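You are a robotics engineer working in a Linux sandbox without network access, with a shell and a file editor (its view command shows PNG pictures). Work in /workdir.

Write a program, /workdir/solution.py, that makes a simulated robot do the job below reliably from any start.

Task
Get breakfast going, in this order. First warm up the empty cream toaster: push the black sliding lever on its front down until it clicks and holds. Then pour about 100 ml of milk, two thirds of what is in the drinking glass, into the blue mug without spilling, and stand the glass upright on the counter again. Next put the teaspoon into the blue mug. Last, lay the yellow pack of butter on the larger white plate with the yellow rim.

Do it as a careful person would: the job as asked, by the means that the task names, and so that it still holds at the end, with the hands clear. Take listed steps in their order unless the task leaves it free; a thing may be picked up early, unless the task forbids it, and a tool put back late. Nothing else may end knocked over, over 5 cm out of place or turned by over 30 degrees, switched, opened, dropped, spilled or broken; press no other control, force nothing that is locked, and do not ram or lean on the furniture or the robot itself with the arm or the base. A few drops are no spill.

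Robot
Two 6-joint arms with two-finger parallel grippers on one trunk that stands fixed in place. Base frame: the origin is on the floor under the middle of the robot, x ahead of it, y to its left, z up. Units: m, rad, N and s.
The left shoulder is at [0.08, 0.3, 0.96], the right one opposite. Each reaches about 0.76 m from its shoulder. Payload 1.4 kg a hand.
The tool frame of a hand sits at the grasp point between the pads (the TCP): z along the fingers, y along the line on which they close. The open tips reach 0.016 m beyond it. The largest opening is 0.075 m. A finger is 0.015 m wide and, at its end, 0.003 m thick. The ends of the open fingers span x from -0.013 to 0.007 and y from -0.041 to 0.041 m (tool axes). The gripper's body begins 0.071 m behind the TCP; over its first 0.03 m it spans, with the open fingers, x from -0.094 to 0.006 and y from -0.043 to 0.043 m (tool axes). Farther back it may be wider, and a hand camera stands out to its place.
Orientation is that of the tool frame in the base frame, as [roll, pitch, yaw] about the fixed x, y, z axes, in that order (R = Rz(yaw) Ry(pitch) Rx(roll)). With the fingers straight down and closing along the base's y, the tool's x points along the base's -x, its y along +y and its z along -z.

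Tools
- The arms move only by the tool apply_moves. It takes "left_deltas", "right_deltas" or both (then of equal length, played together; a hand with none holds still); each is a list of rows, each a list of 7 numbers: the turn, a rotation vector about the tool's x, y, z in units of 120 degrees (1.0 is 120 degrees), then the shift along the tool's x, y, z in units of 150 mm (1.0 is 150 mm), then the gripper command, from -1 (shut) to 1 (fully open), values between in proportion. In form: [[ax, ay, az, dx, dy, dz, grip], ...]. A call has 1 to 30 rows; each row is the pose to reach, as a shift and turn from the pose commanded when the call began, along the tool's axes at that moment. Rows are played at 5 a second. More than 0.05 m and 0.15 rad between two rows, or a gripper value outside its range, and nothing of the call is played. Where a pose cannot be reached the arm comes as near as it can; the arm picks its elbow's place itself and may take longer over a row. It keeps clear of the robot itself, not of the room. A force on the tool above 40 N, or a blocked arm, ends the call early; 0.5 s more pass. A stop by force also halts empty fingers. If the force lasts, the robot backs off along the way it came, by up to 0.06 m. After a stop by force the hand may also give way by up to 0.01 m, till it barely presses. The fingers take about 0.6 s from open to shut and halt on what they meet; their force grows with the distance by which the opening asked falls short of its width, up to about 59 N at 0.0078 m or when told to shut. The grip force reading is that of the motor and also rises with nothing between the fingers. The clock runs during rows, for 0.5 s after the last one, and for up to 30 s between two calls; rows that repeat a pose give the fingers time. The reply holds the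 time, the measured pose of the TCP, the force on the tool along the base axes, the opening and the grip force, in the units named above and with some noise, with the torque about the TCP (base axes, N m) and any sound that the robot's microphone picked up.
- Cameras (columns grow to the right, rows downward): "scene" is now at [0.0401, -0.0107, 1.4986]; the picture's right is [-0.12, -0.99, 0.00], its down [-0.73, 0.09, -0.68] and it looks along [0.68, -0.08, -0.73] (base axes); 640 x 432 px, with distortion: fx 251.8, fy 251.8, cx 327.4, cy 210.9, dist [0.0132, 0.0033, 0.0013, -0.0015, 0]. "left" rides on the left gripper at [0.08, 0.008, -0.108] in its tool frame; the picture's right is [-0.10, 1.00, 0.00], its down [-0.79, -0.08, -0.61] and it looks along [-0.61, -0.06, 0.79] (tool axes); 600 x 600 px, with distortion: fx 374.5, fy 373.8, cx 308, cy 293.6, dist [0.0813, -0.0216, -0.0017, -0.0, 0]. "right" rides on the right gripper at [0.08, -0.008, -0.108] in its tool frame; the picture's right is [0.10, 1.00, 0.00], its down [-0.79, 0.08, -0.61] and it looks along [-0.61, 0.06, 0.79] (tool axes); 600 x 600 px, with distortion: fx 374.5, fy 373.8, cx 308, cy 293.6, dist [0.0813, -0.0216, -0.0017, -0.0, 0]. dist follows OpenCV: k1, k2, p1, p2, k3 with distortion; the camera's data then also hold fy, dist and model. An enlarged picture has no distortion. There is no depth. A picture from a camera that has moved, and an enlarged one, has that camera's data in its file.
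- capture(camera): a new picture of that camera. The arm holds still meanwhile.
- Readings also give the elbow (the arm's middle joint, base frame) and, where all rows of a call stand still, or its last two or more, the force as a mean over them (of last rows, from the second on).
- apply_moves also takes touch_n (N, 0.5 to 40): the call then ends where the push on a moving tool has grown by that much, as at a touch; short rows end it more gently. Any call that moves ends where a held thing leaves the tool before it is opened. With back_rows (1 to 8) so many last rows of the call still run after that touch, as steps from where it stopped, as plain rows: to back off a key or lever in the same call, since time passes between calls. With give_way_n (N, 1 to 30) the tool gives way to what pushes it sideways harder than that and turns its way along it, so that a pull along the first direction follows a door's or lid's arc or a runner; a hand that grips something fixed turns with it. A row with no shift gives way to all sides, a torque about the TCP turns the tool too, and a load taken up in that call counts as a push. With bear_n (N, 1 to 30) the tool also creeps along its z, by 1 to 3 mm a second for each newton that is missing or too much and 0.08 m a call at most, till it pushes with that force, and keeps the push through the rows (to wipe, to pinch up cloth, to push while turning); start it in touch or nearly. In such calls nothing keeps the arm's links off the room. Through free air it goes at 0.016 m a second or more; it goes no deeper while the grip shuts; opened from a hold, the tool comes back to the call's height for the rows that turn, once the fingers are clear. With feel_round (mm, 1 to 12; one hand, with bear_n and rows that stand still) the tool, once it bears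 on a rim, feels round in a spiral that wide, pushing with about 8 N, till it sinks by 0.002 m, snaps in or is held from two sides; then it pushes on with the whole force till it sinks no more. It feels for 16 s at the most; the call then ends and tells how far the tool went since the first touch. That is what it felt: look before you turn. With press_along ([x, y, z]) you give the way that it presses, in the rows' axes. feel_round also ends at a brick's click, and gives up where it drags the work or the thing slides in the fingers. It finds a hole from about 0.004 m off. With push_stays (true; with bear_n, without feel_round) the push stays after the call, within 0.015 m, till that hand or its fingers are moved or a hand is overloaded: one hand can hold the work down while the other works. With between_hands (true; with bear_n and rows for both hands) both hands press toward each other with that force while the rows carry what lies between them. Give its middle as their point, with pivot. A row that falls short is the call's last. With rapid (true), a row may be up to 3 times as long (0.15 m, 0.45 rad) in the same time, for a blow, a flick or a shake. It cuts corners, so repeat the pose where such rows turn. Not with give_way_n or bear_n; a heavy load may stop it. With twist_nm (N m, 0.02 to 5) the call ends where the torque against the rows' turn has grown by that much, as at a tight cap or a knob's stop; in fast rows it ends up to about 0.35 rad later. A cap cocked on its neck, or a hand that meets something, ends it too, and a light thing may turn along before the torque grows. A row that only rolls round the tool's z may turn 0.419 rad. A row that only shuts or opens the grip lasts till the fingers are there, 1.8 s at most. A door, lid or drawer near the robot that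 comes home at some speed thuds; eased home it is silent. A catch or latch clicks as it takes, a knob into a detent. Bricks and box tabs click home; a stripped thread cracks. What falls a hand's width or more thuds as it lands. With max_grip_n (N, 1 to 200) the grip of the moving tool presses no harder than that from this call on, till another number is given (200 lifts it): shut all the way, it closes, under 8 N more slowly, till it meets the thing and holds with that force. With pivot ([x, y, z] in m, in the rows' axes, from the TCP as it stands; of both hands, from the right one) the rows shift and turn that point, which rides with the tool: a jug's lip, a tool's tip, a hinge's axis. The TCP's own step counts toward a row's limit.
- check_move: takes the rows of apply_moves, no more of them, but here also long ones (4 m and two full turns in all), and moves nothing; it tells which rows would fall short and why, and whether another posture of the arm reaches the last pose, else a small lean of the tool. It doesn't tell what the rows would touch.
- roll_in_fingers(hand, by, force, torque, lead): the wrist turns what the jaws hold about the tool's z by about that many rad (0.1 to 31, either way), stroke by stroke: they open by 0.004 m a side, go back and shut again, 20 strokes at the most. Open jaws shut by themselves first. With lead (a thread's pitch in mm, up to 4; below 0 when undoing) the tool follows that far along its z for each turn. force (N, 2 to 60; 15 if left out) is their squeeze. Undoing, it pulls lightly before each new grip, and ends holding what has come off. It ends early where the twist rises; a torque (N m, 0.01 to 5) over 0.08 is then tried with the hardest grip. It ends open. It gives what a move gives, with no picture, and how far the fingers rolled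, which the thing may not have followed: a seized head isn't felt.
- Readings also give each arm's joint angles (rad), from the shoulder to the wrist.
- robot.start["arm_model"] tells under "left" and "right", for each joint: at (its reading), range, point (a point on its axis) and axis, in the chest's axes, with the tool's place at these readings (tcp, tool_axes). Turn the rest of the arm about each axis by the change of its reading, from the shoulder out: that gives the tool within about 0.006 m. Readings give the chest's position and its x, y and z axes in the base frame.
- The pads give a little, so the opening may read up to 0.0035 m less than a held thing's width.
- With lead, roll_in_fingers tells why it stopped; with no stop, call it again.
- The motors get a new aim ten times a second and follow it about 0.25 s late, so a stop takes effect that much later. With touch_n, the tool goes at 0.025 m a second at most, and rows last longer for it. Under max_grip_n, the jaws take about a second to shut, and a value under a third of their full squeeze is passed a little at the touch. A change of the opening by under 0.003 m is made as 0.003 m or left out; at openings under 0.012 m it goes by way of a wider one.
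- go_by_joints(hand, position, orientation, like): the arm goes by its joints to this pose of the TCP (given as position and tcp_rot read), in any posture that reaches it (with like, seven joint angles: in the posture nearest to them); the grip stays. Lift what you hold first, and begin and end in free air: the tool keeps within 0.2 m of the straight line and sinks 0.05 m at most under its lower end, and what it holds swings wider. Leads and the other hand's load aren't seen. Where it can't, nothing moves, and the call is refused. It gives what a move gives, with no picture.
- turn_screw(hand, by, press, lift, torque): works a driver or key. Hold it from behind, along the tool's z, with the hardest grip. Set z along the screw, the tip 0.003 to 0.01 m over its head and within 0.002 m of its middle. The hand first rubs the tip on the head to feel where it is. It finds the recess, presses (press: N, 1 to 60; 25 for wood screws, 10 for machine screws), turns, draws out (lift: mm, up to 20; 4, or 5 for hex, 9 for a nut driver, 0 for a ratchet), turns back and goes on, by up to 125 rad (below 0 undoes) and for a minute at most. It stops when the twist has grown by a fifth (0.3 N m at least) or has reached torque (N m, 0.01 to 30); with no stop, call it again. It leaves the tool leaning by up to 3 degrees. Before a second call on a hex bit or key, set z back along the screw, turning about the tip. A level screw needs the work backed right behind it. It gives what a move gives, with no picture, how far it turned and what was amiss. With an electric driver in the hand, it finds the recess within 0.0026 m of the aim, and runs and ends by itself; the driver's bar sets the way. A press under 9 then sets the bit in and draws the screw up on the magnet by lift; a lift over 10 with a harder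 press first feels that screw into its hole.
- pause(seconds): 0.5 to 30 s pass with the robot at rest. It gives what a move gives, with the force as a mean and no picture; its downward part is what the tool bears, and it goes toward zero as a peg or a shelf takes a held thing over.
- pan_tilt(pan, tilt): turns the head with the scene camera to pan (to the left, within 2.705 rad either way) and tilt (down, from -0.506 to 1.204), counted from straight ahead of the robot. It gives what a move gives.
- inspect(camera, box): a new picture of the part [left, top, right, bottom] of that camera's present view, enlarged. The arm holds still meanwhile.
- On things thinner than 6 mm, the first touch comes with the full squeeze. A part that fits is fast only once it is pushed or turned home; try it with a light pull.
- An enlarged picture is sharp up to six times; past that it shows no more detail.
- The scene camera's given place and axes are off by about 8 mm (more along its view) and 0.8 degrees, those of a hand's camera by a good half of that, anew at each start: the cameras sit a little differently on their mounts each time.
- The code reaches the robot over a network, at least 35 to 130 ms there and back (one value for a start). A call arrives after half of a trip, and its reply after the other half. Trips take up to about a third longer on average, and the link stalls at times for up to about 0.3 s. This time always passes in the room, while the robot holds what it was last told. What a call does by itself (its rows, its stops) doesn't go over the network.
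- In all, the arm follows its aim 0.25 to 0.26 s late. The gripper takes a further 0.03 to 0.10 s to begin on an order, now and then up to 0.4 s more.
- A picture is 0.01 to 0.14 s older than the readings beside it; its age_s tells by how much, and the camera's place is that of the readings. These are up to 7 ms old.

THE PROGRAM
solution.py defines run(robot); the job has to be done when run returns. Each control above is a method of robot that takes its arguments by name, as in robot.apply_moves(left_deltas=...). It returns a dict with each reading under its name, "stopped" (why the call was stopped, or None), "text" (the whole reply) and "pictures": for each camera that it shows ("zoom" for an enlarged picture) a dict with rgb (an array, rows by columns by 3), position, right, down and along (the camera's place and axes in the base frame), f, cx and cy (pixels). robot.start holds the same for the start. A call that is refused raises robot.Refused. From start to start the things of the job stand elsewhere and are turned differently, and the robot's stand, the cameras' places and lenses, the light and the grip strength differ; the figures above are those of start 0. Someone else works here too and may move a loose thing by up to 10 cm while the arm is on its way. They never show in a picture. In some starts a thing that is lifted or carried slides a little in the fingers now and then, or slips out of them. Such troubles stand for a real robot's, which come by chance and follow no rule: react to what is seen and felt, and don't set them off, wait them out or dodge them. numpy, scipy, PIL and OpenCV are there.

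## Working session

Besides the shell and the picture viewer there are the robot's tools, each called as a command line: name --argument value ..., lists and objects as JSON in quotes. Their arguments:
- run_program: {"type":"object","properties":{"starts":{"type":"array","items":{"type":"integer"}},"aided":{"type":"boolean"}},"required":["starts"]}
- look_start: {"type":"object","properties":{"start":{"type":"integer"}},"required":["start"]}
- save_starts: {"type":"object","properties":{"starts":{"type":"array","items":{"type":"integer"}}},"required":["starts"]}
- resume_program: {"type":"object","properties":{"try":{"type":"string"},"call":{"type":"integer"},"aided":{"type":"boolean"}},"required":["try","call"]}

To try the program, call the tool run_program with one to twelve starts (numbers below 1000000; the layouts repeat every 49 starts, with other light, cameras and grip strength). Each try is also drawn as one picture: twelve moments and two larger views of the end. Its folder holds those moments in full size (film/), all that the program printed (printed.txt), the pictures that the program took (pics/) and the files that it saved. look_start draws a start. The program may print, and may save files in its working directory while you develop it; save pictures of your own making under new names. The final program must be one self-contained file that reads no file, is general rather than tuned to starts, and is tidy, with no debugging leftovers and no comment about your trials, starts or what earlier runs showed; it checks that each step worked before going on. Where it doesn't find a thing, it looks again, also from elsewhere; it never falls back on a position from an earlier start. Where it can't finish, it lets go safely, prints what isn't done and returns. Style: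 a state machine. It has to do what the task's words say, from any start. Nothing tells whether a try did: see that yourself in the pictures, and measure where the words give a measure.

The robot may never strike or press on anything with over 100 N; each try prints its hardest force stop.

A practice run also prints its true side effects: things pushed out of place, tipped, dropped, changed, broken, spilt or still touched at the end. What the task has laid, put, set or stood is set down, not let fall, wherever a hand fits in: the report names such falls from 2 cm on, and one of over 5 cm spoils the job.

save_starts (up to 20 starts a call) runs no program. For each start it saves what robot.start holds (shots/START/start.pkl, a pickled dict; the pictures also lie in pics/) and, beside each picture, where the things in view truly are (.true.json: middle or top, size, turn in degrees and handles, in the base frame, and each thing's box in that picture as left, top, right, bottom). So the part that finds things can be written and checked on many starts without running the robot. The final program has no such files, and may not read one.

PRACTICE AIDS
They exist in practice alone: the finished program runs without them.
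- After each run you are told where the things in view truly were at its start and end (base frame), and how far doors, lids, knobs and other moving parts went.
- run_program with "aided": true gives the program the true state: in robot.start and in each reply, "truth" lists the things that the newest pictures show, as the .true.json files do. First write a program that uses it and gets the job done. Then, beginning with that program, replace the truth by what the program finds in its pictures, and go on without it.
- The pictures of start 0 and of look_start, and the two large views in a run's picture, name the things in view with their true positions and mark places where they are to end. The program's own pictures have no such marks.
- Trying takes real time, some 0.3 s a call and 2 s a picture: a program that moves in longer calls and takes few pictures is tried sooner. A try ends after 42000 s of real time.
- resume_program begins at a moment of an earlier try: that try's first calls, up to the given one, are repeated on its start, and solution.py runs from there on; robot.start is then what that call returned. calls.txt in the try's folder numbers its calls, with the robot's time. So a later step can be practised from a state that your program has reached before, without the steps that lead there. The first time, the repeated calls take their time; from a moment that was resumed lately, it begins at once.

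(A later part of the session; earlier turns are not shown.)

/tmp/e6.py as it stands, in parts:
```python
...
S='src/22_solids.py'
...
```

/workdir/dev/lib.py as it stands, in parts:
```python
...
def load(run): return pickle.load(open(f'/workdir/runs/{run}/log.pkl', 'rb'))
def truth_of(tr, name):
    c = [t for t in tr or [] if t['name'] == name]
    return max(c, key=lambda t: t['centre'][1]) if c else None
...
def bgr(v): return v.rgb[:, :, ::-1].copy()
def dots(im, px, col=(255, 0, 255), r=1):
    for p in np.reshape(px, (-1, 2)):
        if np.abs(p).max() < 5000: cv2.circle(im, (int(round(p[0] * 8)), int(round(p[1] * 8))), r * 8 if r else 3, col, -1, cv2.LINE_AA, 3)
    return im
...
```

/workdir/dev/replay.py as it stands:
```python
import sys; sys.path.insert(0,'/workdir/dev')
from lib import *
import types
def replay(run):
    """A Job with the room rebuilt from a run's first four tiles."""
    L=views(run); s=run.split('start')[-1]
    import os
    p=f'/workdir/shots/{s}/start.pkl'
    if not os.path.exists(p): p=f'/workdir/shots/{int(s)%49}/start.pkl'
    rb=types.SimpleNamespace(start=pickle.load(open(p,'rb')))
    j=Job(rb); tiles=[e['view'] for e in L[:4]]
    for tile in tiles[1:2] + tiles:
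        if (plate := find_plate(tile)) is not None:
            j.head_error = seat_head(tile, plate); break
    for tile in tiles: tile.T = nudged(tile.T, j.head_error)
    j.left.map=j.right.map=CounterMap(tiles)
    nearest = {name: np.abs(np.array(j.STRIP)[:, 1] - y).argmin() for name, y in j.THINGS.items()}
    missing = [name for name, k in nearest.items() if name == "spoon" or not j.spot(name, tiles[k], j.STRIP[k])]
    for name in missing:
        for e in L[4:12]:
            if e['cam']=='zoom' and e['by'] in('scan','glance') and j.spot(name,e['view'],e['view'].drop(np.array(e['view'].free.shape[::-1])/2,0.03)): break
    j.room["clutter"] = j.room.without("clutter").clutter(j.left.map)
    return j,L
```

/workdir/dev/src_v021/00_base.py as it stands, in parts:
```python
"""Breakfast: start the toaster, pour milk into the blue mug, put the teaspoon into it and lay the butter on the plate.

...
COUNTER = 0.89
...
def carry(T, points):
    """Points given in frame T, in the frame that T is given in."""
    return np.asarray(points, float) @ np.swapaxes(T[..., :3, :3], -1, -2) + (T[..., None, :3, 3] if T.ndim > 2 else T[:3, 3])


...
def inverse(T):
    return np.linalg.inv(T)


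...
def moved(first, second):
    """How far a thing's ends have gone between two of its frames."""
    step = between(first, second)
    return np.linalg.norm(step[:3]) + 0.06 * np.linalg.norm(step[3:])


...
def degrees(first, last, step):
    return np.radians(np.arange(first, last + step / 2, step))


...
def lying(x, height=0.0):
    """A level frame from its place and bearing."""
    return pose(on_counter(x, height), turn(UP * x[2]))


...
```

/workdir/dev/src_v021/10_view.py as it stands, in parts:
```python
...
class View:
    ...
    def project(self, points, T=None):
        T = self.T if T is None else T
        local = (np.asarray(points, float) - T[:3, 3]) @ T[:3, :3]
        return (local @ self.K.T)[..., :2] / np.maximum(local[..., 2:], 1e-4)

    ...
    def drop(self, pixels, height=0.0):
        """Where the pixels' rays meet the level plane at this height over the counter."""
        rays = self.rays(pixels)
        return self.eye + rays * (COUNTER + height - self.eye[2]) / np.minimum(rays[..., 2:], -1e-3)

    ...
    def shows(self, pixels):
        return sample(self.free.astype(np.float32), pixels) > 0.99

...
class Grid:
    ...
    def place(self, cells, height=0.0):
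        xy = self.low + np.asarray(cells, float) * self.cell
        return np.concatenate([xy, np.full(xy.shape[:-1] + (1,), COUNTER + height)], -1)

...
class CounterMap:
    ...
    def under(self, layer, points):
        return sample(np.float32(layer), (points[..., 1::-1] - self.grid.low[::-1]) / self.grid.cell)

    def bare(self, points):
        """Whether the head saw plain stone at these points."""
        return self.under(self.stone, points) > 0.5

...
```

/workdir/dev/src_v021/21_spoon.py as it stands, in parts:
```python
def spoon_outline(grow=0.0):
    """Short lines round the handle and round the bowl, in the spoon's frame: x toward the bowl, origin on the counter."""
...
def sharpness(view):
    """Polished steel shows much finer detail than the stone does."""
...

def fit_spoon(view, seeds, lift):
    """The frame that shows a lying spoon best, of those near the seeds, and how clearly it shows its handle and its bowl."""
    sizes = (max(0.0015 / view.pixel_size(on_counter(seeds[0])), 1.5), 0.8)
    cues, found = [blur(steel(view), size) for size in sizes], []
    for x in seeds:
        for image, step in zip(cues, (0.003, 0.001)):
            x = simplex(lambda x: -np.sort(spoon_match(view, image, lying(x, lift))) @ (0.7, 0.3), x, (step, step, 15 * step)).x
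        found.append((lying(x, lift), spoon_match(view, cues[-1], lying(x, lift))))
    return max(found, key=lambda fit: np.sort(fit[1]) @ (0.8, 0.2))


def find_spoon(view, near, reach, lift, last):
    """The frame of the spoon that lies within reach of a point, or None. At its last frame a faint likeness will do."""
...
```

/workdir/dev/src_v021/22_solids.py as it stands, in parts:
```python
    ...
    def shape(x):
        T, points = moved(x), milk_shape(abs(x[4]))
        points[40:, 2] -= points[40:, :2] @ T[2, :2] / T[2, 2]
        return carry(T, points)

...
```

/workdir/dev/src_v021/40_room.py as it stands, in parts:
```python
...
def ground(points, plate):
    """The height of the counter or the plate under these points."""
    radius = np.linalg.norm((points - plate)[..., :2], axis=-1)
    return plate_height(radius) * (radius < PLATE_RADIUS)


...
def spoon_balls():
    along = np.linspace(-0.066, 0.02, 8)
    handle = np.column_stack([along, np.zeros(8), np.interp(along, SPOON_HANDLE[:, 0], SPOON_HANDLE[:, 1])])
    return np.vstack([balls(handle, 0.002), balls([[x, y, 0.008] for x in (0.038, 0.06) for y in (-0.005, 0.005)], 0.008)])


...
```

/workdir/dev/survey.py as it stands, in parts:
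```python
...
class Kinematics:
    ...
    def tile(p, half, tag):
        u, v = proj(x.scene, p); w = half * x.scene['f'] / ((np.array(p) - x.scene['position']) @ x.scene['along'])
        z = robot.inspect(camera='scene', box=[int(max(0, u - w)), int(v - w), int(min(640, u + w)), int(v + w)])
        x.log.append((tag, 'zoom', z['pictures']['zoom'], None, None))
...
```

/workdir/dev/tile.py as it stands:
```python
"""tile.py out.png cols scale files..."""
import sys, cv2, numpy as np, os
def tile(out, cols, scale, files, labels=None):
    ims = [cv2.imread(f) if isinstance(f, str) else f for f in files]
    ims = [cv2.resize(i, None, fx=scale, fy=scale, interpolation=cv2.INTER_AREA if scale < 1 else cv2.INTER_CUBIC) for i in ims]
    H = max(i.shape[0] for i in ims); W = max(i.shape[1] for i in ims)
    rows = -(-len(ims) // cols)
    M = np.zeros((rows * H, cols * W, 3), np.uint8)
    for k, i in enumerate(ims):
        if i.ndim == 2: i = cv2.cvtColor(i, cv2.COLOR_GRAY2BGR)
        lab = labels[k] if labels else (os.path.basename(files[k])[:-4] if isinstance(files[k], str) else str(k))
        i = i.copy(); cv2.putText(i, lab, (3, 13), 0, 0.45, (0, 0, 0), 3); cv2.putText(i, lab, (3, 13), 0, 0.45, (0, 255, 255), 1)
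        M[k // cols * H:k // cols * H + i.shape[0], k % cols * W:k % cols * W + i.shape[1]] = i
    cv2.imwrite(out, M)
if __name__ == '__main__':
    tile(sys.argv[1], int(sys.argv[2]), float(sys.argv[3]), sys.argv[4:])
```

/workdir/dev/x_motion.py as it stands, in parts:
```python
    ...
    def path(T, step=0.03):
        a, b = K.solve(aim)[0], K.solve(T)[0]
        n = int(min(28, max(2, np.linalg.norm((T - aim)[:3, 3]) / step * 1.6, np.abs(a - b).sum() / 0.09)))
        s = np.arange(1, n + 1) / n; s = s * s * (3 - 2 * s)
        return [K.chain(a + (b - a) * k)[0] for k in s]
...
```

View /tmp/b.png

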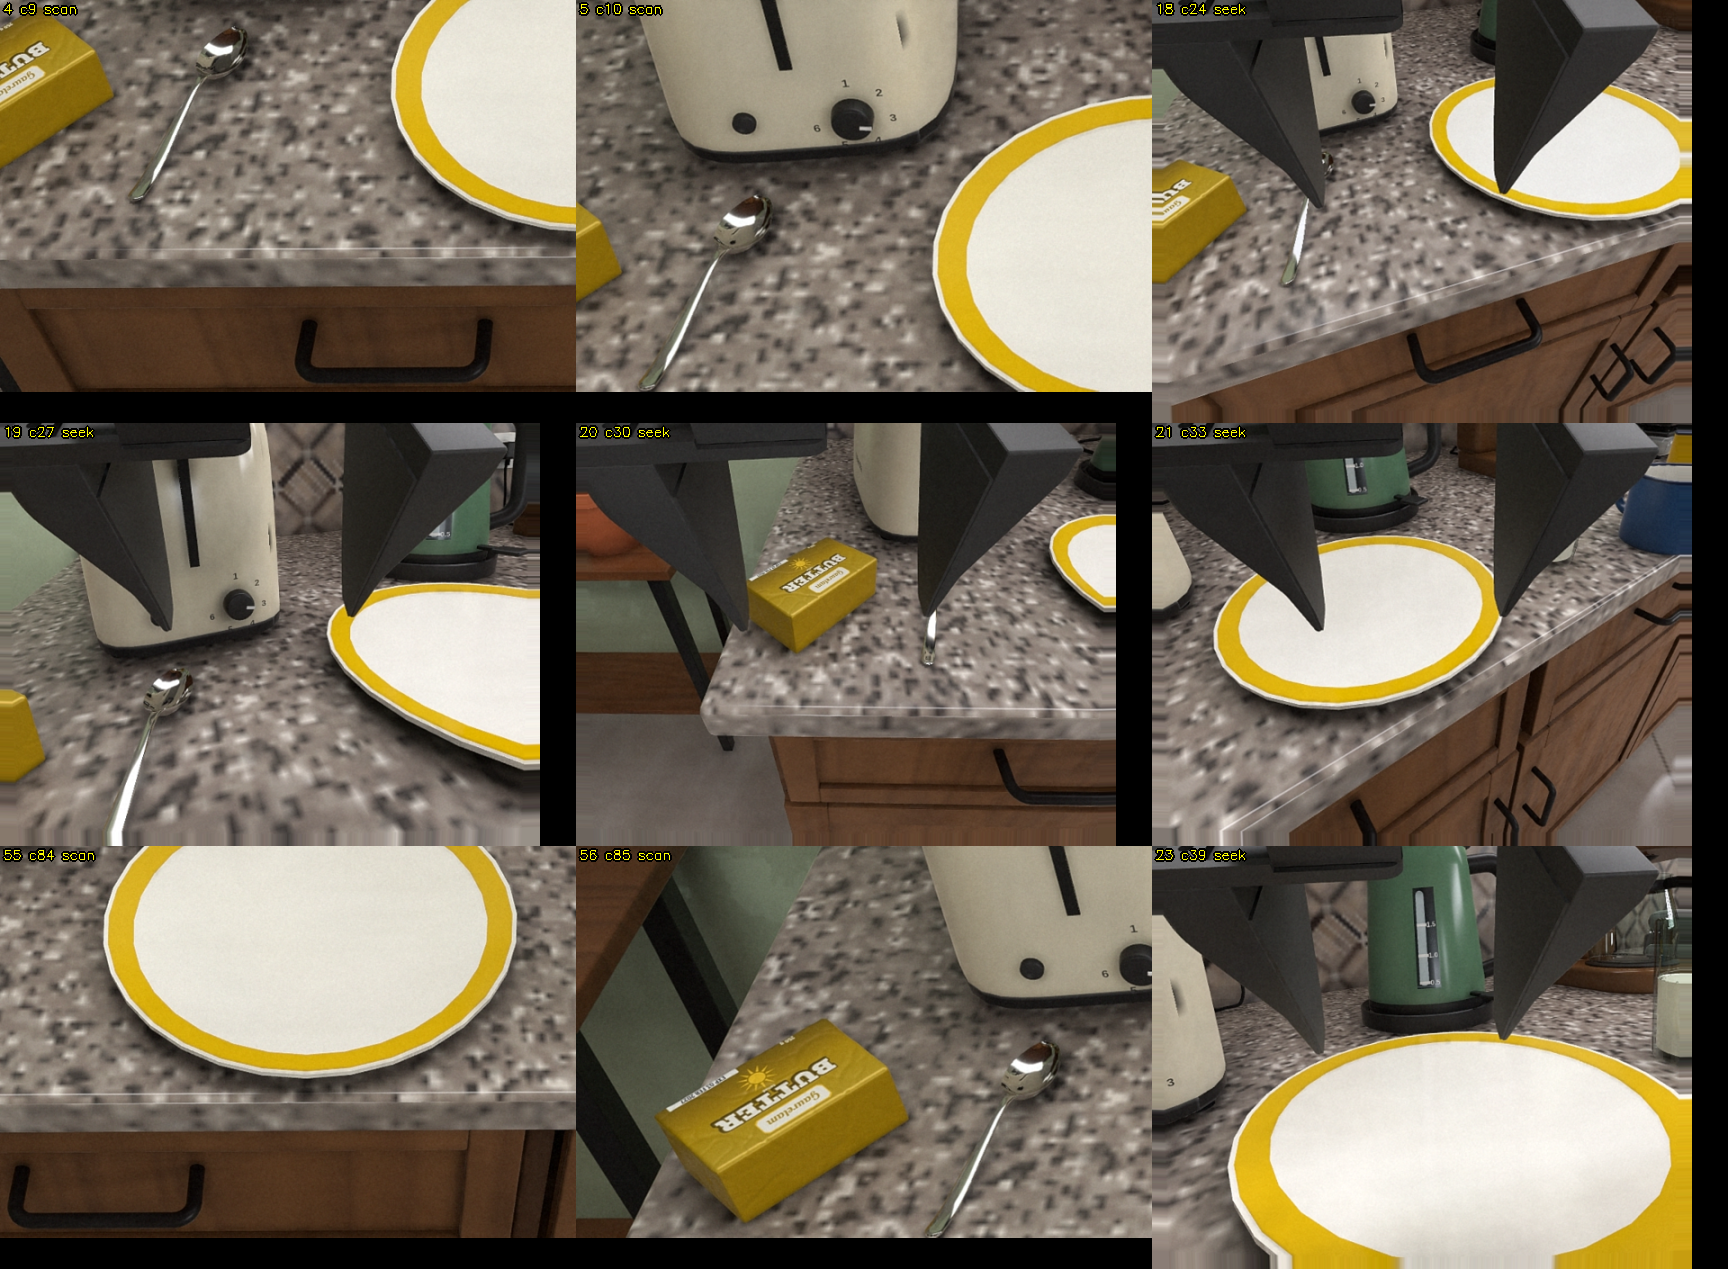

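View /tmp/a.png

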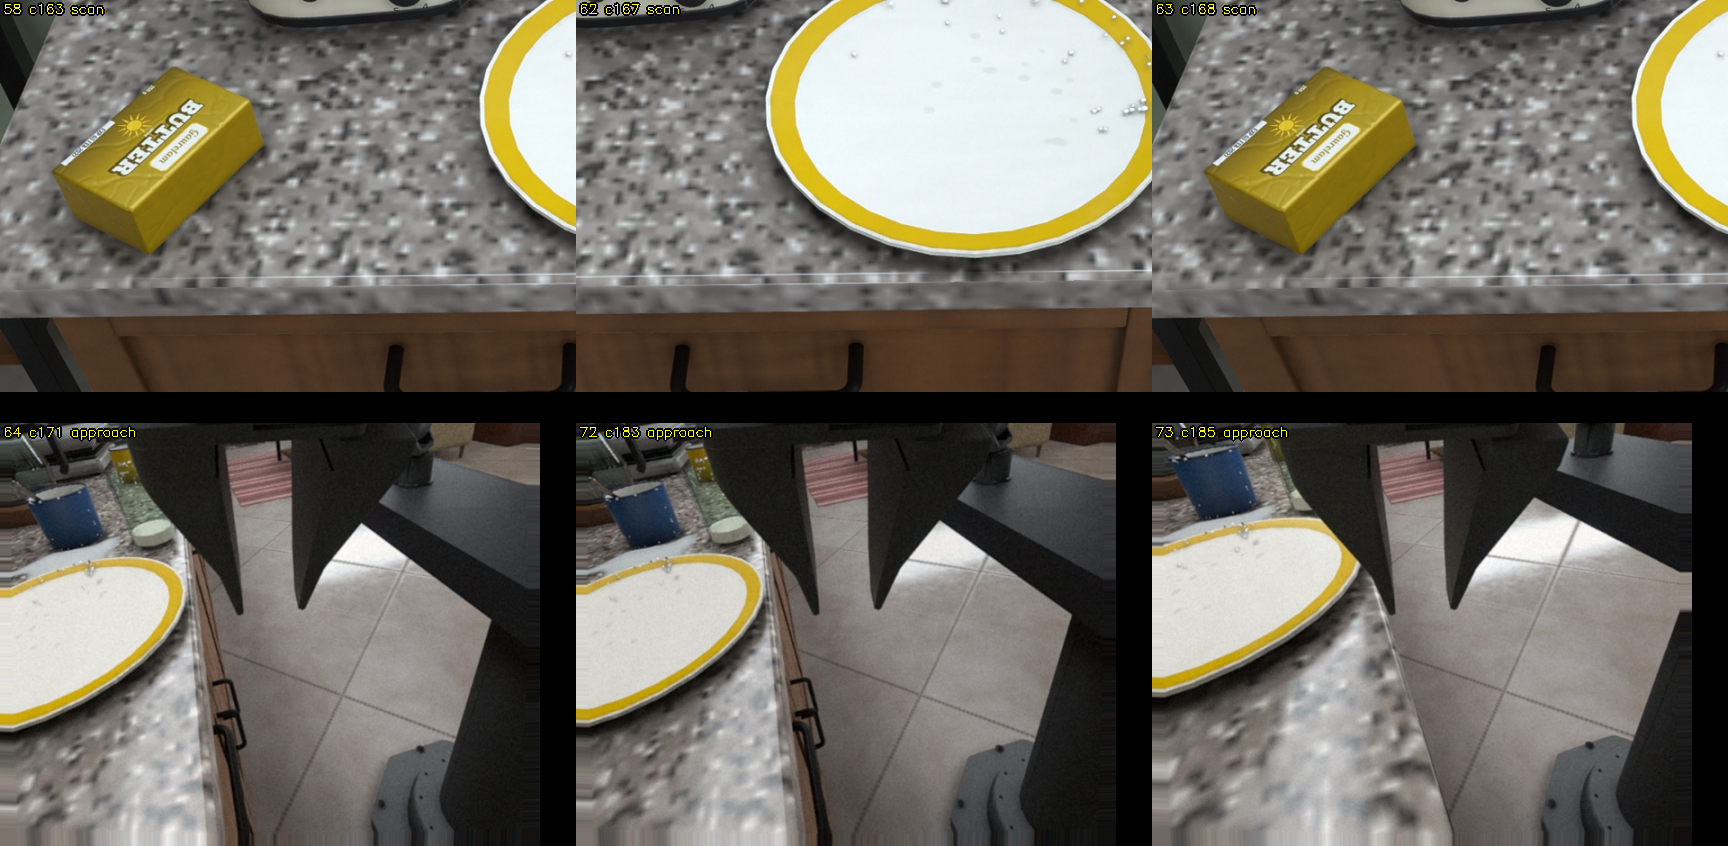

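```bash
cd /workdir && cat src/10_view.py src/40_room.py; nproc
```

```text
# ---------------------------------------------------------------- pictures
class View:
    """A picture without distortion, and the pose of its camera."""

    def __init__(self, picture):
        self.K = np.array([[picture["f"], 0, picture["cx"]], [0, picture.get("fy", picture["f"]), picture["cy"]], [0, 0, 1.0]])
        self.rgb = np.ascontiguousarray(picture["rgb"][..., :3])
        self.free = np.ones(self.rgb.shape[:2], bool)
        if "dist" in picture:
            size = self.rgb.shape[1::-1]
            maps = cv2.initUndistortRectifyMap(self.K, np.array(picture["dist"], float), None, self.K, size, cv2.CV_32FC1)
            self.rgb = cv2.remap(self.rgb, *maps, cv2.INTER_CUBIC, borderMode=cv2.BORDER_REPLICATE)
            self.free = cv2.remap(self.free.astype(np.uint8), *maps, cv2.INTER_NEAREST) > 0
        axes = np.column_stack([picture[k] for k in ("right", "down", "along")])
        self.T = pose(picture["position"], Rotation.from_matrix(axes).as_matrix())
        self.grey = cv2.cvtColor(self.rgb, cv2.COLOR_RGB2GRAY).astype(np.float32)

    @property
    def eye(self):
        return self.T[:3, 3]

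    def project(self, points, T=None):
        T = self.T if T is None else T
        local = (np.asarray(points, float) - T[:3, 3]) @ T[:3, :3]
        return (local @ self.K.T)[..., :2] / np.maximum(local[..., 2:], 1e-4)

    def rays(self, pixels):
        pixels = np.asarray(pixels, float)
        flat = (pixels - self.K[:2, 2]) / np.diag(self.K)[:2]
        return unit(np.concatenate([flat, np.ones_like(flat[..., :1])], -1) @ self.T[:3, :3].T)

    def drop(self, pixels, height=0.0):
        """Where the pixels' rays meet the level plane at this height over the counter."""
        rays = self.rays(pixels)
        return self.eye + rays * (COUNTER + height - self.eye[2]) / np.minimum(rays[..., 2:], -1e-3)

    def pixel_size(self, point):
        return (np.asarray(point) - self.eye) @ self.T[:3, 2] / self.K[0, 0]

    def shows(self, pixels):
        return sample(self.free.astype(np.float32), pixels) > 0.99

    def silhouette(self, points, grow=0):
        """The pixels that a convex solid covers."""
        points = points[(points - self.eye) @ self.T[:3, 2] > 0.005]
        mask = np.zeros(self.free.shape, np.uint8)
        if len(points) > 2:
            cv2.fillConvexPoly(mask, cv2.convexHull(np.int32(self.project(points).clip(-2e4, 2e4))), 1)
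        return cv2.dilate(mask, np.ones((2 * grow + 1,) * 2)) > 0

    def hide(self, parts, grow):
        for part in parts:
            self.free &= ~self.silhouette(part, grow)

    def tint(self, name):
        """How yellow or blue each pixel is, whatever the brightness."""
        r, g, b = np.moveaxis(cv2.GaussianBlur(self.rgb.astype(np.float32), (0, 0), 0.8), -1, 0)
        lead = np.minimum(r, 1.3 * g) - b - 1.5 * np.maximum(r - 1.45 * g, 0) if name == "yellow" else b - r
        return lead / (np.maximum(np.maximum(r, g), b) + 12)


def sample(image, pixels):
    """The image's values at these (column, row) places; 0 outside."""
    pixels = np.asarray(pixels, np.float32)
    flat = np.clip(pixels.reshape(-1, 2), -1e4, 1e4)
    flat = np.concatenate([flat, np.zeros((-len(flat) % 1024, 2), np.float32)]).reshape(-1, 1024, 2)
    values = cv2.remap(image, flat, None, cv2.INTER_LINEAR).reshape((-1,) + image.shape[2:])
    return values[:pixels.size // 2].reshape(pixels.shape[:-1] + image.shape[2:])


def blur(image, sigma):
    return cv2.GaussianBlur(image, (0, 0), sigma)


def blobs(mask, least):
    """The mask's connected parts of at least so many pixels, largest first."""
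    _, labels, stats, _ = cv2.connectedComponentsWithStats(mask.astype(np.uint8))
    order = 1 + np.argsort(-stats[1:, cv2.CC_STAT_AREA])
    return [labels == k for k in order[:12] if stats[k, cv2.CC_STAT_AREA] >= least]


def pixels_of(mask):
    return np.argwhere(mask)[:, ::-1].astype(float)


class Grid:
    """A raster over a rectangle of the counter: rows along x, columns along y."""

    def __init__(self, low, high, cell):
        self.low, self.cell = np.array(low, float), cell
        self.shape = tuple(np.round((np.array(high) - low) / cell).astype(int))

    def place(self, cells, height=0.0):
        xy = self.low + np.asarray(cells, float) * self.cell
        return np.concatenate([xy, np.full(xy.shape[:-1] + (1,), COUNTER + height)], -1)

    def points(self, height=0.0):
        return self.place(np.moveaxis(np.indices(self.shape), 0, -1), height)

    def draw(self, view, image, height=0.0):
        """The image of a view as seen from above, and where that is valid."""
        pixels = view.project(self.points(height))
        return sample(image, pixels), view.shows(pixels)


# ---------------------------------------------------------------- the counter's pattern as a map
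def speckle(grey, valid):
    weight = valid.astype(np.float32)
    mean = lambda image, sigma: blur(image * weight, sigma) / (blur(weight, sigma) + 1e-4)
    detail = mean(grey, 0.8) - mean(grey, 5)
    return weight * detail / np.sqrt(mean(detail ** 2, 8) + 9)


class CounterMap:
    """The stone's pattern as the head sees it; a hand's camera finds its true pose against it."""

    PATCH = 16

    def __init__(self, views):
        self.grid = Grid((0.34, -0.80), (0.95, 0.65), 0.001)
        grey, best = np.zeros(self.grid.shape, np.float32), np.zeros(self.grid.shape)
        for view in views:
            layer, valid = self.grid.draw(view, view.grey)
            rank = ndimage.distance_transform_edt(valid)
            grey[rank > best] = layer[rank > best]
            best = np.maximum(best, rank)
        self.pattern = speckle(grey, best > 0)
        grain = np.sqrt(np.abs(cv2.cornerMinEigenVal(blur(grey, 1.2), 9)))
        stone = np.uint8(blur(np.float32(grain > 0.3 * np.percentile(grain[best > 0], 80)), 5) > 0.62)
        for operation in (cv2.MORPH_OPEN, cv2.MORPH_CLOSE):
            stone = cv2.morphologyEx(stone, operation, cv2.getStructuringElement(cv2.MORPH_ELLIPSE, (21, 21)))
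        self.stone = np.float32(np.any(blobs(stone, 4000), axis=0)) * (best > 0)
        self.stony = cv2.blur(self.stone, (2 * self.PATCH,) * 2) > 0.85
        self.inland = ndimage.distance_transform_edt(np.maximum.accumulate(self.stone, axis=0)) * self.grid.cell  # distance from the edge
        self.eye = views[0].eye

    def under(self, layer, points):
        return sample(np.float32(layer), (points[..., 1::-1] - self.grid.low[::-1]) / self.grid.cell)

    def bare(self, points):
        """Whether the head saw plain stone at these points."""
        return self.under(self.stone, points) > 0.5

    def matches(self, view, reach, least):
        """Points of the map and the pixels that show them."""
        low = np.maximum(view.eye[:2] - 0.45, self.grid.low)
        corner = np.round((low - self.grid.low) / self.grid.cell).astype(int)
        end = np.minimum(corner + 900, self.grid.shape)
        part = Grid(self.grid.place(corner)[:2], self.grid.place(end)[:2], self.grid.cell)
        height = view.eye[2] - COUNTER
        layer, valid = part.draw(view, blur(view.grey, max(0.5, 0.12 / max(height, 0.05))))
        valid &= np.linalg.norm(part.points() - view.eye, axis=-1) < 5 * height
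        seen, n = speckle(layer, valid), self.PATCH
        whole = cv2.erode(valid.astype(np.uint8), np.ones((2 * n + 1,) * 2), borderValue=0)
        whole &= self.stony[corner[0]:end[0], corner[1]:end[1]]
        stride = int(np.clip(np.sqrt(whole.sum() / 200), 6, 30))
        padded = np.pad(self.pattern, reach + n)
        found = []
        for i, j in np.argwhere(whole[::stride, ::stride]) * stride:
            patch = seen[i - n:i + n + 1, j - n:j + n + 1]
            a, b = corner + (i, j)
            window = padded[a:a + 2 * (reach + n) + 1, b:b + 2 * (reach + n) + 1]
            score = cv2.matchTemplate(window, patch, cv2.TM_CCOEFF_NORMED)
            _, top, _, (v, u) = cv2.minMaxLoc(score)
            if top < least or patch.std() < 0.6 or min(u, v) < 1 or max(u, v) > 2 * reach - 1:
                continue
            fine = [0.5 * (p - q) / min(p + q - 2 * top, -1e-6) for p, q in ((score[u - 1, v], score[u + 1, v]), (score[u, v - 1], score[u, v + 1]))]
            found.append([i, j, i + u - reach + fine[0], j + v - reach + fine[1]])
        found = np.array(found).reshape(-1, 4)
        return part.place(found[:, 2:]), view.project(part.place(found[:, :2]))

    def locate(self, view, hand, mount, spread):
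        """The step from a hand's supposed pose to its true one, and what is left of that pose's covariance `spread`.

        None if its camera's view doesn't show the pattern."""
        whiten = np.linalg.cholesky(np.linalg.inv(spread)).T

        def misses(step, points, pixels):
            view.T = nudged(hand, step) @ mount
            far = np.linalg.norm(points - view.eye, axis=1)[:, None]
            return (view.project(points) - pixels) / view.K[0, 0] * far / (0.0002 + 0.0006 * far)

        def misfit(step, points, pixels):
            return np.concatenate([misses(step, points, pixels).ravel() * np.sqrt(min(1, 15 / len(points))), whiten @ step])

        def settle(step, reaches):
            for reach in reaches:
                view.T = nudged(hand, step) @ mount
                points, pixels = self.matches(view, reach, np.interp(reach, (4, 14), (0.5, 0.42)))
                if len(points) < 8:
                    return None
                seen = view.drop(pixels)[:, :2] * 1000
                good = cv2.estimateAffine2D(seen, points[:, :2] * 1000, ransacReprojThreshold=1.2 + reach / 12)[1].ravel() > 0
                if good.sum() < 7:
                    return None
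                best = optimize.least_squares(misfit, step, args=(points[good], pixels[good]), x_scale=0.01, method="lm")
                step = best.x
            good = np.linalg.norm(misses(step, points, pixels), axis=1) < 3
            if good.sum() < max(15, 0.6 * len(good)) or np.linalg.norm(step[:3]) > 0.08 or np.linalg.norm(step[3:]) > 0.2:
                return None
            return (step, np.linalg.inv(best.jac.T @ best.jac)) if np.linalg.eigvalsh(np.cov(points[good, :2].T))[1] > 0.015 ** 2 else None

        found = settle(np.zeros(6), (14, 8, 4))
        for axis, lean in ((0, 0), (0, 0.06), (0, -0.06), (2, 0.06), (2, -0.06)):
            found = found or settle(np.concatenate([np.zeros(3), lean * (hand @ mount)[:3, axis]]), (50, 20, 8, 4))
        return found


# ---------------------------------------------------------------- what is in the way: each solid is a function that gives distances to it
def beyond(*excess):
    return np.sqrt(sum(np.maximum(e, 0) ** 2 for e in excess)) + np.minimum(np.maximum.reduce(excess), 0)


def block(T, low, high):
    middle, half = (np.array(high) + low) / 2, (np.array(high) - low) / 2
    return lambda p: beyond(*np.moveaxis(np.abs((p - T[:3, 3]) @ T[:3, :3] - middle) - half, -1, 0))


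def turned(foot, profile):
    """A round solid on the counter, from the distance to its profile."""
    return lambda p: profile(np.hypot(p[..., 0] - foot[0], p[..., 1] - foot[1]), p[..., 2] - COUNTER)


def union(*solids):
    return lambda p: np.minimum.reduce([solid(p) for solid in solids])


def plate_height(radius):
    return np.interp(radius, [0.08, PLATE_RADIUS], [PLATE_FLOOR, 0.018])


def ground(points, plate):
    """The height of the counter or the plate under these points."""
    radius = np.linalg.norm((points - plate)[..., :2], axis=-1)
    return plate_height(radius) * (radius < PLATE_RADIUS)


def plate_solid(frame):
    return turned(frame[:3, 3], lambda r, h: beyond(r - PLATE_RADIUS, h - plate_height(r)))


def glass_solid(frame):
    return turned(frame[:3, 3], lambda r, h: beyond(r - GLASS_RADIUS, h - GLASS_HEIGHT))


def mug_solid(frame, handles):
    foot = frame[:3, 3]
    cup = turned(foot, lambda r, h: np.minimum(beyond(np.abs(r - MUG_RADIUS + 0.002) - 0.002, h - MUG_HEIGHT), beyond(r - MUG_RADIUS, h - MUG_FLOOR)))
    return union(cup, *[block(lying([*foot[:2], angle]), (MUG_RADIUS, -0.012, 0.015), (0.081, 0.012, 0.074)) for angle in handles])


def butter_solid(frame):
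    return block(frame, BUTTER * (-0.5, -0.5, 0), BUTTER * (0.5, 0.5, 1))


def spoon_solid(frame):
    return block(frame, (-0.07, -0.014, 0), (0.07, 0.014, 0.014))


def toaster_solid(frame):
    body = block(frame, (-TOASTER[0] + 0.025, -TOASTER[1] / 2 + 0.025, 0), (-0.025, TOASTER[1] / 2 - 0.025, TOASTER[2] - 0.025))
    return union(lambda p: body(p) - 0.025, block(frame, (0, -0.04, 0.024), (0.013, 0.042, 0.05)))


def lever_solid(toaster, drop):
    return block(toaster, (0, -0.018, LEVER_TOP - drop - 0.012), (LEVER_OUT, 0.018, LEVER_TOP - drop))


class Room(dict):
    """The solids by name."""

    def without(self, *names):
        return Room({name: solid for name, solid in self.items() if name not in names})

    def distance(self, points):
        return union(*self.values())(points)

    def clutter(self, counter_map):
        """Whatever else stands on the counter: the columns that hide the stone from the head and are no known solid."""
        grid, eye = Grid((0.3, -0.85), (1.0, 0.6), 0.01), counter_map.eye
        levels, feet = np.arange(32)[:, None, None, None] * grid.cell, grid.points()
        shadows = eye + (feet + levels * UP - eye) * (eye[2] - COUNTER) / (eye[2] - COUNTER - levels)
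        stone = counter_map.bare(shadows)
        known = self.without("counter").distance(feet + (eye - feet) * levels[:20] / (eye[2] - COUNTER)).min(0) < 0.015
        on_top = np.maximum.accumulate(ndimage.binary_opening(stone[0], np.ones((1, 5))), axis=0)
        columns = np.minimum.accumulate(~stone, axis=0) & on_top & ~known
        columns = ndimage.binary_opening(columns, np.ones((3, 3, 3)))
        field = (ndimage.distance_transform_edt(~columns) - 1) * grid.cell if columns.any() else np.ones(columns.shape)
        return lambda p: ndimage.map_coordinates(field, np.moveaxis((p - on_counter(grid.low))[..., [2, 0, 1]], -1, 0) / grid.cell, order=1, cval=1.0)


def balls(points, radius):
    points = np.reshape(points, (-1, 3))
    return np.column_stack([points, np.full(len(points), radius)])


def carried(T, shape):
    return np.column_stack([carry(T, shape[:, :3]), shape[:, 3]])


def glass_balls():
    rings = [circle(GLASS_RADIUS, height, 12) for height in (0, GLASS_HEIGHT)]
    return np.vstack([balls(rings, 0), balls(np.outer([0.034, 0.055, 0.076], UP), GLASS_RADIUS)])


def spoon_balls():
    along = np.linspace(-0.066, 0.02, 8)
    handle = np.column_stack([along, np.zeros(8), np.interp(along, SPOON_HANDLE[:, 0], SPOON_HANDLE[:, 1])])
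    return np.vstack([balls(handle, 0.002), balls([[x, y, 0.008] for x in (0.038, 0.06) for y in (-0.005, 0.005)], 0.008)])


def butter_balls():
    return balls(np.column_stack(combinations(np.linspace(-0.5, 0.5, 5), np.linspace(-0.5, 0.5, 3), [0, 1])) * BUTTER, 0)


def finger_points(opening, side):
    depths = np.linspace(FINGER[0, 0], FINGER[-1, 0], 9)
    front, back, thickness = (np.interp(-depths, -FINGER[:, 0], FINGER[:, k]) for k in (1, 2, 3))
    return np.concatenate([np.column_stack([front + (back - front) * across, side * (opening / 2 + out * thickness), depths])
                           for across, out in ((0, 0), (0, 1), (0.5, 0), (0.5, 1), (1, 0), (1, 1))])


def hand_balls(opening):
    """The hand as balls in the tool frame. They grow with their distance from the tips, as the doubt about their place does."""
    body = np.column_stack(combinations(np.linspace(-0.079, -0.009, 4), np.linspace(-0.032, 0.032, 4), [-0.086]))
    hand = np.vstack([balls([finger_points(opening, side) for side in (-1, 1)], 0), balls(body, 0.016),
                      balls([[-0.044, 0, z] for z in (-0.12, -0.15)], 0.033), balls([[x, 0, -0.115] for x in (0.01, 0.035, 0.06)], 0.008),
                      balls([CAMERA + (0, y, 0) for y in (-0.008, 0.008)], 0.016)])
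    hand[:, 3] += 0.04 * np.maximum(np.hypot(hand[:, 0], hand[:, 2]) - 0.03, 0)
    return hand


def gap(T, shape, room):
    """How far a shape of balls, carried by each of the poses, stays from the room's solids."""
    return (room.distance(carry(T, shape[:, :3])) - shape[:, 3]).min(-1)
2
```

```bash
cd /workdir && cat > /tmp/t83.py <<'E'
import sys,glob,os; sys.path.insert(0,'/workdir/dev')
from replay import *
G=find_spoon.__globals__; old=G['fit_spoon']; S=[]
def f2(*a):
    r=old(*a); S.append(r); return r
G['fit_spoon']=f2
run='021_start37'
j,L=replay(run); plate=j.place('plate'); off=plate-np.array([*truth_of(L[1]['truth'],'plate')['centre'][:2],COUNTER])
ims=[];lab=[]
for i in (4,5,56,19):
    e=L[i]; v=e['view']; t=truth_of(e['truth'],'teaspoon'); c=np.array(t['centre'])+off; T=lying([*c[:2],np.radians(t['yaw'])])
    near=v.drop(np.array(v.free.shape[::-1])/2,0.03) if e['cam']=='zoom' else c
    r=find_spoon(v,near,0.12,0,None); f,s=S[-1]
    f0,s0=old(v,[[*c[:2],np.radians(t['yaw'])]],0)
    print(i,near,c,s,int(1000*moved(f,T)),'true',s0,int(1000*moved(f0,T)))
    im=bgr(v); dots(im,v.project(carry(f,np.concatenate(spoon_outline())[:,0])),r=0); ims.append(im[:435,:600]); lab.append(str(i))
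    sh=np.uint8(255*sharpness(v)); ims.append(np.dstack([sh]*3)[:435,:600].copy()); lab.append('')
tile('/tmp/a.png',4,0.8,ims,lab)
E
python3 /tmp/t83.py
```

```text
4 [0.5243 0.1974 0.92  ] [0.6138 0.2779 0.897 ] [0.5147 0.3962] 4 true [0.512  0.3973] 4
5 [0.6581 0.1959 0.92  ] [0.6138 0.2779 0.897 ] [0.5261 0.3754] 3 true [0.5295 0.3739] 2
56 [0.6586 0.3508 0.92  ] [0.6138 0.2779 0.897 ] [0.5149 0.4044] 3 true [0.5181 0.4028] 3
19 [0.6138 0.2779 0.897 ] [0.6138 0.2779 0.897 ] [0.6273 0.3138] 1 true [0.6295 0.3129] 1
```

```bash
cd /workdir && cat > /tmp/t84.py <<'E'
import sys,glob,os; sys.path.insert(0,'/workdir/dev')
from replay import *
from multiprocessing import Pool
cv2.setNumThreads(1)
G=find_spoon.__globals__; old=G['fit_spoon']; S=[]
def f2(*a):
    r=old(*a); S.append(r); return r
G['fit_spoon']=f2
def one(run):
    try: j,L=replay(run)
    except Exception as ex: return []
    plate=j.place('plate'); off=plate-np.array([*truth_of(L[1]['truth'],'plate')['centre'][:2],COUNTER]); out=[]; seen=[]
    for i,e in enumerate(L):
        if e['cam']!='zoom' or i<4 or e['by']=='survey': continue
        v=e['view']; near=v.drop(np.array(v.free.shape[::-1])/2,0.03); near[2]=COUNTER
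        t=truth_of(e['truth'],'teaspoon'); key=(*np.round(near[:2]*30),*(np.round(np.array(t['centre'])*50) if t else []))
        if key in seen: continue
        seen.append(key)
        lift=ground(near,plate)
        find_spoon(v,near,0.12,lift,None); f,s=S[-1]
        d=999; inview=False
        if t and t['centre'][2]<0.91:
            c=np.array(t['centre'])+off; T=lying([*c[:2],np.radians(t['yaw'])]); d=1000*moved(f,T)
            inview=np.abs(c-near)[:2].max()<0.11 and v.shows(v.project(carry(T,[[-0.06,0,0],[0.06,0,0]]))).all()
        pts=carry(f,spoon_balls()[:,:3])
        out.append(dict(run=run,i=i,s=s,d=d,inview=inview,inland=j.left.map.under(j.left.map.inland,pts).min(),bare=j.left.map.bare(pts).mean(),f=f,r=np.linalg.norm((pts-plate)[:,:2],axis=1)))
    return out
runs=[f.split('/')[1] for f in sorted(glob.glob('runs/018_start*/log.pkl')+glob.glob('runs/021_start*/log.pkl')+glob.glob('runs/012_start*/log.pkl'))]
with Pool(2) as p: R=sum(p.map(one,runs,1),[])
pickle.dump(R,open('/tmp/r84.pkl','wb'))
E
time python3 /tmp/t84.py; python3 - <<'E'
import pickle,numpy as np
R=pickle.load(open('/tmp/r84.pkl','rb'))
T=[r for r in R if r['d']<15]; F=[r for r in R if r['d']>=15]
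print(len(T),len(F))
f=lambda r:'%s/%d %.2f %.2f d%.0f in%d inl %.0f bare %.1f'%(r['run'],r['i'],*r['s'],r['d'],r['inview'],1000*r['inland'],r['bare'])
print('true, lowest'); [print(' ',f(r)) for r in sorted(T,key=lambda r:r['s'].min())[:14]]
print('false, highest'); [print(' ',f(r)) for r in sorted(F,key=lambda r:-r['s'].min())[:30]]
print('missed in view'); [print(' ',f(r)) for r in F if r['inview']]
print('min inland true',min(r['inland'] for r in T),min(r['bare'] for r in T))
E
```

```text
66 336
true, lowest
  021_start14/45 0.47 0.31 d11 in1 inl 132 bare 1.0
  021_start37/81 0.52 0.34 d4 in1 inl 56 bare 1.0
  021_start37/82 0.51 0.34 d4 in1 inl 55 bare 1.0
  018_start19/44 0.68 0.35 d3 in1 inl 44 bare 1.0
  018_start19/45 0.71 0.37 d5 in1 inl 43 bare 1.0
  021_start37/5 0.53 0.38 d3 in1 inl 55 bare 1.0
  021_start37/6 0.54 0.39 d1 in1 inl 57 bare 1.0
  021_start37/8 0.53 0.40 d3 in1 inl 55 bare 1.0
  012_start1/48 0.51 0.40 d5 in1 inl 15 bare 0.9
  021_start37/4 0.51 0.40 d5 in1 inl 55 bare 1.0
  018_start19/43 0.75 0.40 d5 in1 inl 43 bare 1.0
  012_start1/49 0.53 0.40 d6 in1 inl 14 bare 0.9
  018_start15/4 0.63 0.41 d1 in0 inl 7 bare 1.0
  021_start31/4 0.66 0.44 d5 in1 inl 76 bare 1.0
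false, highest
  021_start14/57 0.47 0.42 d378 in0 inl 262 bare 0.4
  018_start14/81 0.41 0.41 d999 in0 inl 0 bare 0.9
  021_start16/58 0.41 0.40 d999 in0 inl 0 bare 0.8
  018_start15/7 0.41 0.38 d21 in0 inl 2 bare 1.0
  021_start16/56 0.43 0.37 d999 in0 inl 0 bare 0.9
  018_start14/53 0.50 0.36 d999 in0 inl 3 bare 1.0
  018_start14/72 0.49 0.36 d999 in0 inl 263 bare 0.4
  018_start14/55 0.40 0.35 d999 in0 inl 0 bare 0.9
  021_start37/12 0.39 0.35 d676 in0 inl 0 bare 0.0
  021_start16/5 0.41 0.35 d286 in0 inl 176 bare 0.0
  021_start37/63 0.44 0.35 d676 in0 inl 0 bare 0.0
  018_start19/5 0.37 0.34 d273 in0 inl 157 bare 0.0
  018_start14/5 0.36 0.34 d335 in0 inl 160 bare 0.0
  018_start14/77 0.44 0.33 d999 in0 inl 0 bare 0.9
  021_start37/92 0.40 0.33 d999 in0 inl 0 bare 0.0
  018_start15/16 0.41 0.33 d854 in0 inl 188 bare 0.3
  018_start15/29 0.39 0.33 d288 in0 inl 181 bare 0.0
  021_start37/57 0.41 0.33 d281 in0 inl 141 bare 0.0
  018_start15/17 0.34 0.32 d720 in0 inl 212 bare 0.0
  018_start3/23 0.35 0.32 d712 in0 inl 104 bare 0.7
  021_start28/10 0.32 0.32 d523 in0 inl 0 bare 0.8
  018_start14/83 0.43 0.32 d999 in0 inl 0 bare 0.8
  012_start6/38 0.58 0.32 d999 in0 inl 0 bare 0.8
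  021_start24/5 0.32 0.32 d345 in0 inl 140 bare 0.0
  018_start14/85 0.44 0.32 d999 in0 inl 0 bare 0.9
  018_start14/82 0.36 0.32 d999 in0 inl 277 bare 0.4
  021_start14/5 0.36 0.32 d335 in0 inl 161 bare 0.0
  021_start16/51 0.37 0.32 d999 in0 inl 14 bare 1.0
  021_start16/44 0.32 0.32 d999 in0 inl 209 bare 0.7
  021_start16/54 0.45 0.32 d999 in0 inl 0 bare 0.2
missed in view
min inland true 0.0065290956 0.9166666666666666
real	2m32.044s
user	4m49.855s
sys	0m3.643s
```

```bash
cd /workdir && python3 - <<'E'
import pickle,numpy as np
R=pickle.load(open('/tmp/r84.pkl','rb'))
T=[r for r in R if r['d']<25]; F=[r for r in R if r['d']>=25]
f=lambda r:'%s/%d %.2f %.2f d%.0f in%d inl %.0f bare %.1f r %.0f-%.0f'%(r['run'],r['i'],*r['s'],r['d'],r['inview'],1000*r['inland'],r['bare'],1000*r['r'].min(),1000*r['r'].max())
ok=lambda r: r['inland']>0.004 and (r['bare']>0.75 or r['r'].max()<0.105)
print('false, highest'); [print(' ',f(r)) for r in sorted([r for r in F if ok(r)],key=lambda r:-r['s'].min()-r['s'].mean())[:12]]
print('true'); [print(' ',f(r)) for r in sorted(T,key=lambda r:r['s'].min()+r['s'].mean())[:6]]
E
```

```text
false, highest
  021_start16/51 0.37 0.32 d999 in0 inl 14 bare 1.0 r 118-148
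  018_start4/11 0.28 0.48 d635 in0 inl 167 bare 0.9 r 286-397
  018_start14/71 0.48 0.28 d999 in0 inl 12 bare 1.0 r 123-153
  012_start10/54 0.32 0.35 d999 in0 inl 11 bare 1.0 r 118-153
  012_start10/62 0.38 0.29 d999 in0 inl 6 bare 1.0 r 127-156
  018_start55/43 0.51 0.24 d380 in0 inl 7 bare 1.0 r 123-154
  021_start32/50 0.26 0.46 d999 in0 inl 112 bare 0.9 r 213-339
  018_start55/57 0.51 0.24 d999 in0 inl 7 bare 1.0 r 123-154
  018_start14/36 0.29 0.32 d195 in0 inl 28 bare 1.0 r 123-151
  012_start10/10 0.38 0.27 d639 in0 inl 124 bare 0.8 r 234-305
  018_start15/12 0.29 0.30 d419 in0 inl 15 bare 1.0 r 128-215
  021_start28/11 0.32 0.29 d672 in0 inl 136 bare 0.8 r 333-451
true
  021_start14/55 0.33 0.30 d18 in0 inl 124 bare 1.0 r 134-232
  021_start14/45 0.47 0.31 d11 in1 inl 132 bare 1.0 r 133-236
  021_start37/81 0.52 0.34 d4 in1 inl 56 bare 1.0 r 228-276
  021_start37/82 0.51 0.34 d4 in1 inl 55 bare 1.0 r 229-276
  018_start15/7 0.41 0.38 d21 in0 inl 2 bare 1.0 r 214-246
  021_start37/5 0.53 0.38 d3 in1 inl 55 bare 1.0 r 227-276
```

```bash
cd /workdir && cat runs/021_start32/printed.txt | cut -c1-250; python3 - <<'E'
import sys; sys.path.insert(0,'dev')
from lib import *
import glob
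for run in ['021_start32','021_start16','021_start14','021_start24','014_start19']:
    L=load(run); print(run)
    for i,e in enumerate(L):
        if e['cam']=='right' and e['load'] is not None and e['opening']>0.06:
            g=inverse(e['load']); t=truth_of(e['truth'],'drinking glass')
            print('  ',i,e['by'],e['located'],'tcp in glass',np.int32(1000*g[:3,3]),'dip %.0f'%np.degrees(np.arcsin(-g[2,2])),'hand z',int(1000*(e['pose'][2,3]-COUNTER)),'true mid z',t and int(1000*(t['centre'][2]-COUNTER)))
E
```

```text
[32 stopped: stopped in row 4 (left hand): the force on the tool passed its limit at 40 N (the readings are from after the stop); the commanded pose is now the measured one] press_lever: the left arm fell short: stopped in row 4 (left hand): the forc
glass 68.1 slid 19 left 81/53 left 51/53 slid 8 [79 heard: pop] dark 16 spoon 5.4 pass 2.4 dark 252 turn_butter: the butter is not seen where it was
butter 65.1 lost 1/36 
021_start32
   17 weigh_glass True tcp in glass [-2  0 57] dip 34 hand z 57 true mid z 54
   18 weigh_glass True tcp in glass [-1  0 56] dip 34 hand z 75 true mid z 72
   19 weigh_glass True tcp in glass [-2  0 56] dip 36 hand z 87 true mid z 84
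   20 pour_milk True tcp in glass [-3  0 56] dip 35 hand z 118 true mid z 111
   21 weigh_glass True tcp in glass [-3  0 56] dip 35 hand z 74 true mid z 72
   22 weigh_glass True tcp in glass [-9 -1 57] dip 42 hand z 73 true mid z 70
   23 pour_milk True tcp in glass [-9 -1 57] dip 41 hand z 124 true mid z 116
   24 weigh_glass True tcp in glass [-9 -1 57] dip 41 hand z 80 true mid z 77
   25 weigh_glass True tcp in glass [-9 -1 57] dip 41 hand z 76 true mid z 73
   26 set_down True tcp in glass [-4 -1 55] dip 40 hand z 68 true mid z 66
   27 set_down True tcp in glass [-4 -1 55] dip 40 hand z 58 true mid z 55
021_start16
   17 weigh_glass False tcp in glass [-3  0 54] dip 28 hand z 54 true mid z 54
   18 weigh_glass True tcp in glass [ 3  0 52] dip 27 hand z 70 true mid z 70
   19 weigh_glass False tcp in glass [ 3  0 52] dip 28 hand z 98 true mid z 54
   20 pour_milk True tcp in glass [18  2 75] dip 24 hand z 111 true mid z 90
   21 weigh_glass False tcp in glass [18  2 75] dip 24 hand z 100 true mid z 56
   22 set_down False tcp in glass [18  2 75] dip 24 hand z 100 true mid z 57
   23 set_down False tcp in glass [18  2 75] dip 24 hand z 97 true mid z 56
   24 set_down False tcp in glass [18  2 75] dip 24 hand z 95 true mid z 55
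   25 set_down False tcp in glass [18  2 75] dip 24 hand z 91 true mid z 54
   26 set_down False tcp in glass [18  2 75] dip 24 hand z 86 true mid z 54
   27 set_down False tcp in glass [18  2 75] dip 24 hand z 80 true mid z 54
   28 set_down False tcp in glass [18  2 75] dip 24 hand z 80 true mid z 54
021_start14
   17 weigh_glass False tcp in glass [-1  0 54] dip 35 hand z 54 true mid z 54
   18 weigh_glass True tcp in glass [ 0  0 54] dip 35 hand z 71 true mid z 71
   19 weigh_glass True tcp in glass [ 0  0 54] dip 34 hand z 78 true mid z 78
   20 pour_milk True tcp in glass [ 3  0 52] dip 33 hand z 101 true mid z 100
   21 weigh_glass True tcp in glass [ 3  0 52] dip 33 hand z 87 true mid z 87
   22 weigh_glass True tcp in glass [ 0  0 54] dip 35 hand z 59 true mid z 60
   23 set_down True tcp in glass [ 3  0 52] dip 33 hand z 58 true mid z 60
   24 set_down False tcp in glass [ 3  0 52] dip 33 hand z 52 true mid z 55
021_start24
   17 weigh_glass True tcp in glass [-2  0 56] dip 28 hand z 56 true mid z 54
   18 weigh_glass True tcp in glass [-1  0 55] dip 28 hand z 76 true mid z 74
   19 weigh_glass False tcp in glass [-1  0 55] dip 29 hand z 85 true mid z 82
   20 pour_milk False tcp in glass [ 3  0 53] dip 28 hand z 111 true mid z 109
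   21 weigh_glass False tcp in glass [ 3  0 53] dip 28 hand z 72 true mid z 69
   22 weigh_glass True tcp in glass [ 3  0 54] dip 27 hand z 77 true mid z 75
   23 set_down True tcp in glass [-2  0 56] dip 28 hand z 68 true mid z 66
   24 set_down True tcp in glass [-2  0 56] dip 28 hand z 56 true mid z 54
014_start19
   17 weigh_glass True tcp in glass [ 0  0 70] dip 28 hand z 70 true mid z 54
   18 weigh_glass True tcp in glass [ 2  0 69] dip 28 hand z 74 true mid z 58
   19 weigh_glass True tcp in glass [ 2  0 69] dip 28 hand z 101 true mid z 86
   20 pour_milk True tcp in glass [ 1  0 69] dip 28 hand z 119 true mid z 107
   21 weigh_glass True tcp in glass [ 1  0 69] dip 28 hand z 88 true mid z 73
   22 weigh_glass True tcp in glass [ 0  0 69] dip 32 hand z 103 true mid z 88
   23 pour_milk True tcp in glass [ 0  0 69] dip 32 hand z 122 true mid z 113
   24 weigh_glass True tcp in glass [ 0  0 69] dip 32 hand z 95 true mid z 79
   25 weigh_glass True tcp in glass [-2  0 69] dip 36 hand z 95 true mid z 79
   26 set_down True tcp in glass [-3 -1 69] dip 36 hand z 88 true mid z 72
   27 set_down True tcp in glass [-3 -1 69] dip 36 hand z 69 true mid z 54
```

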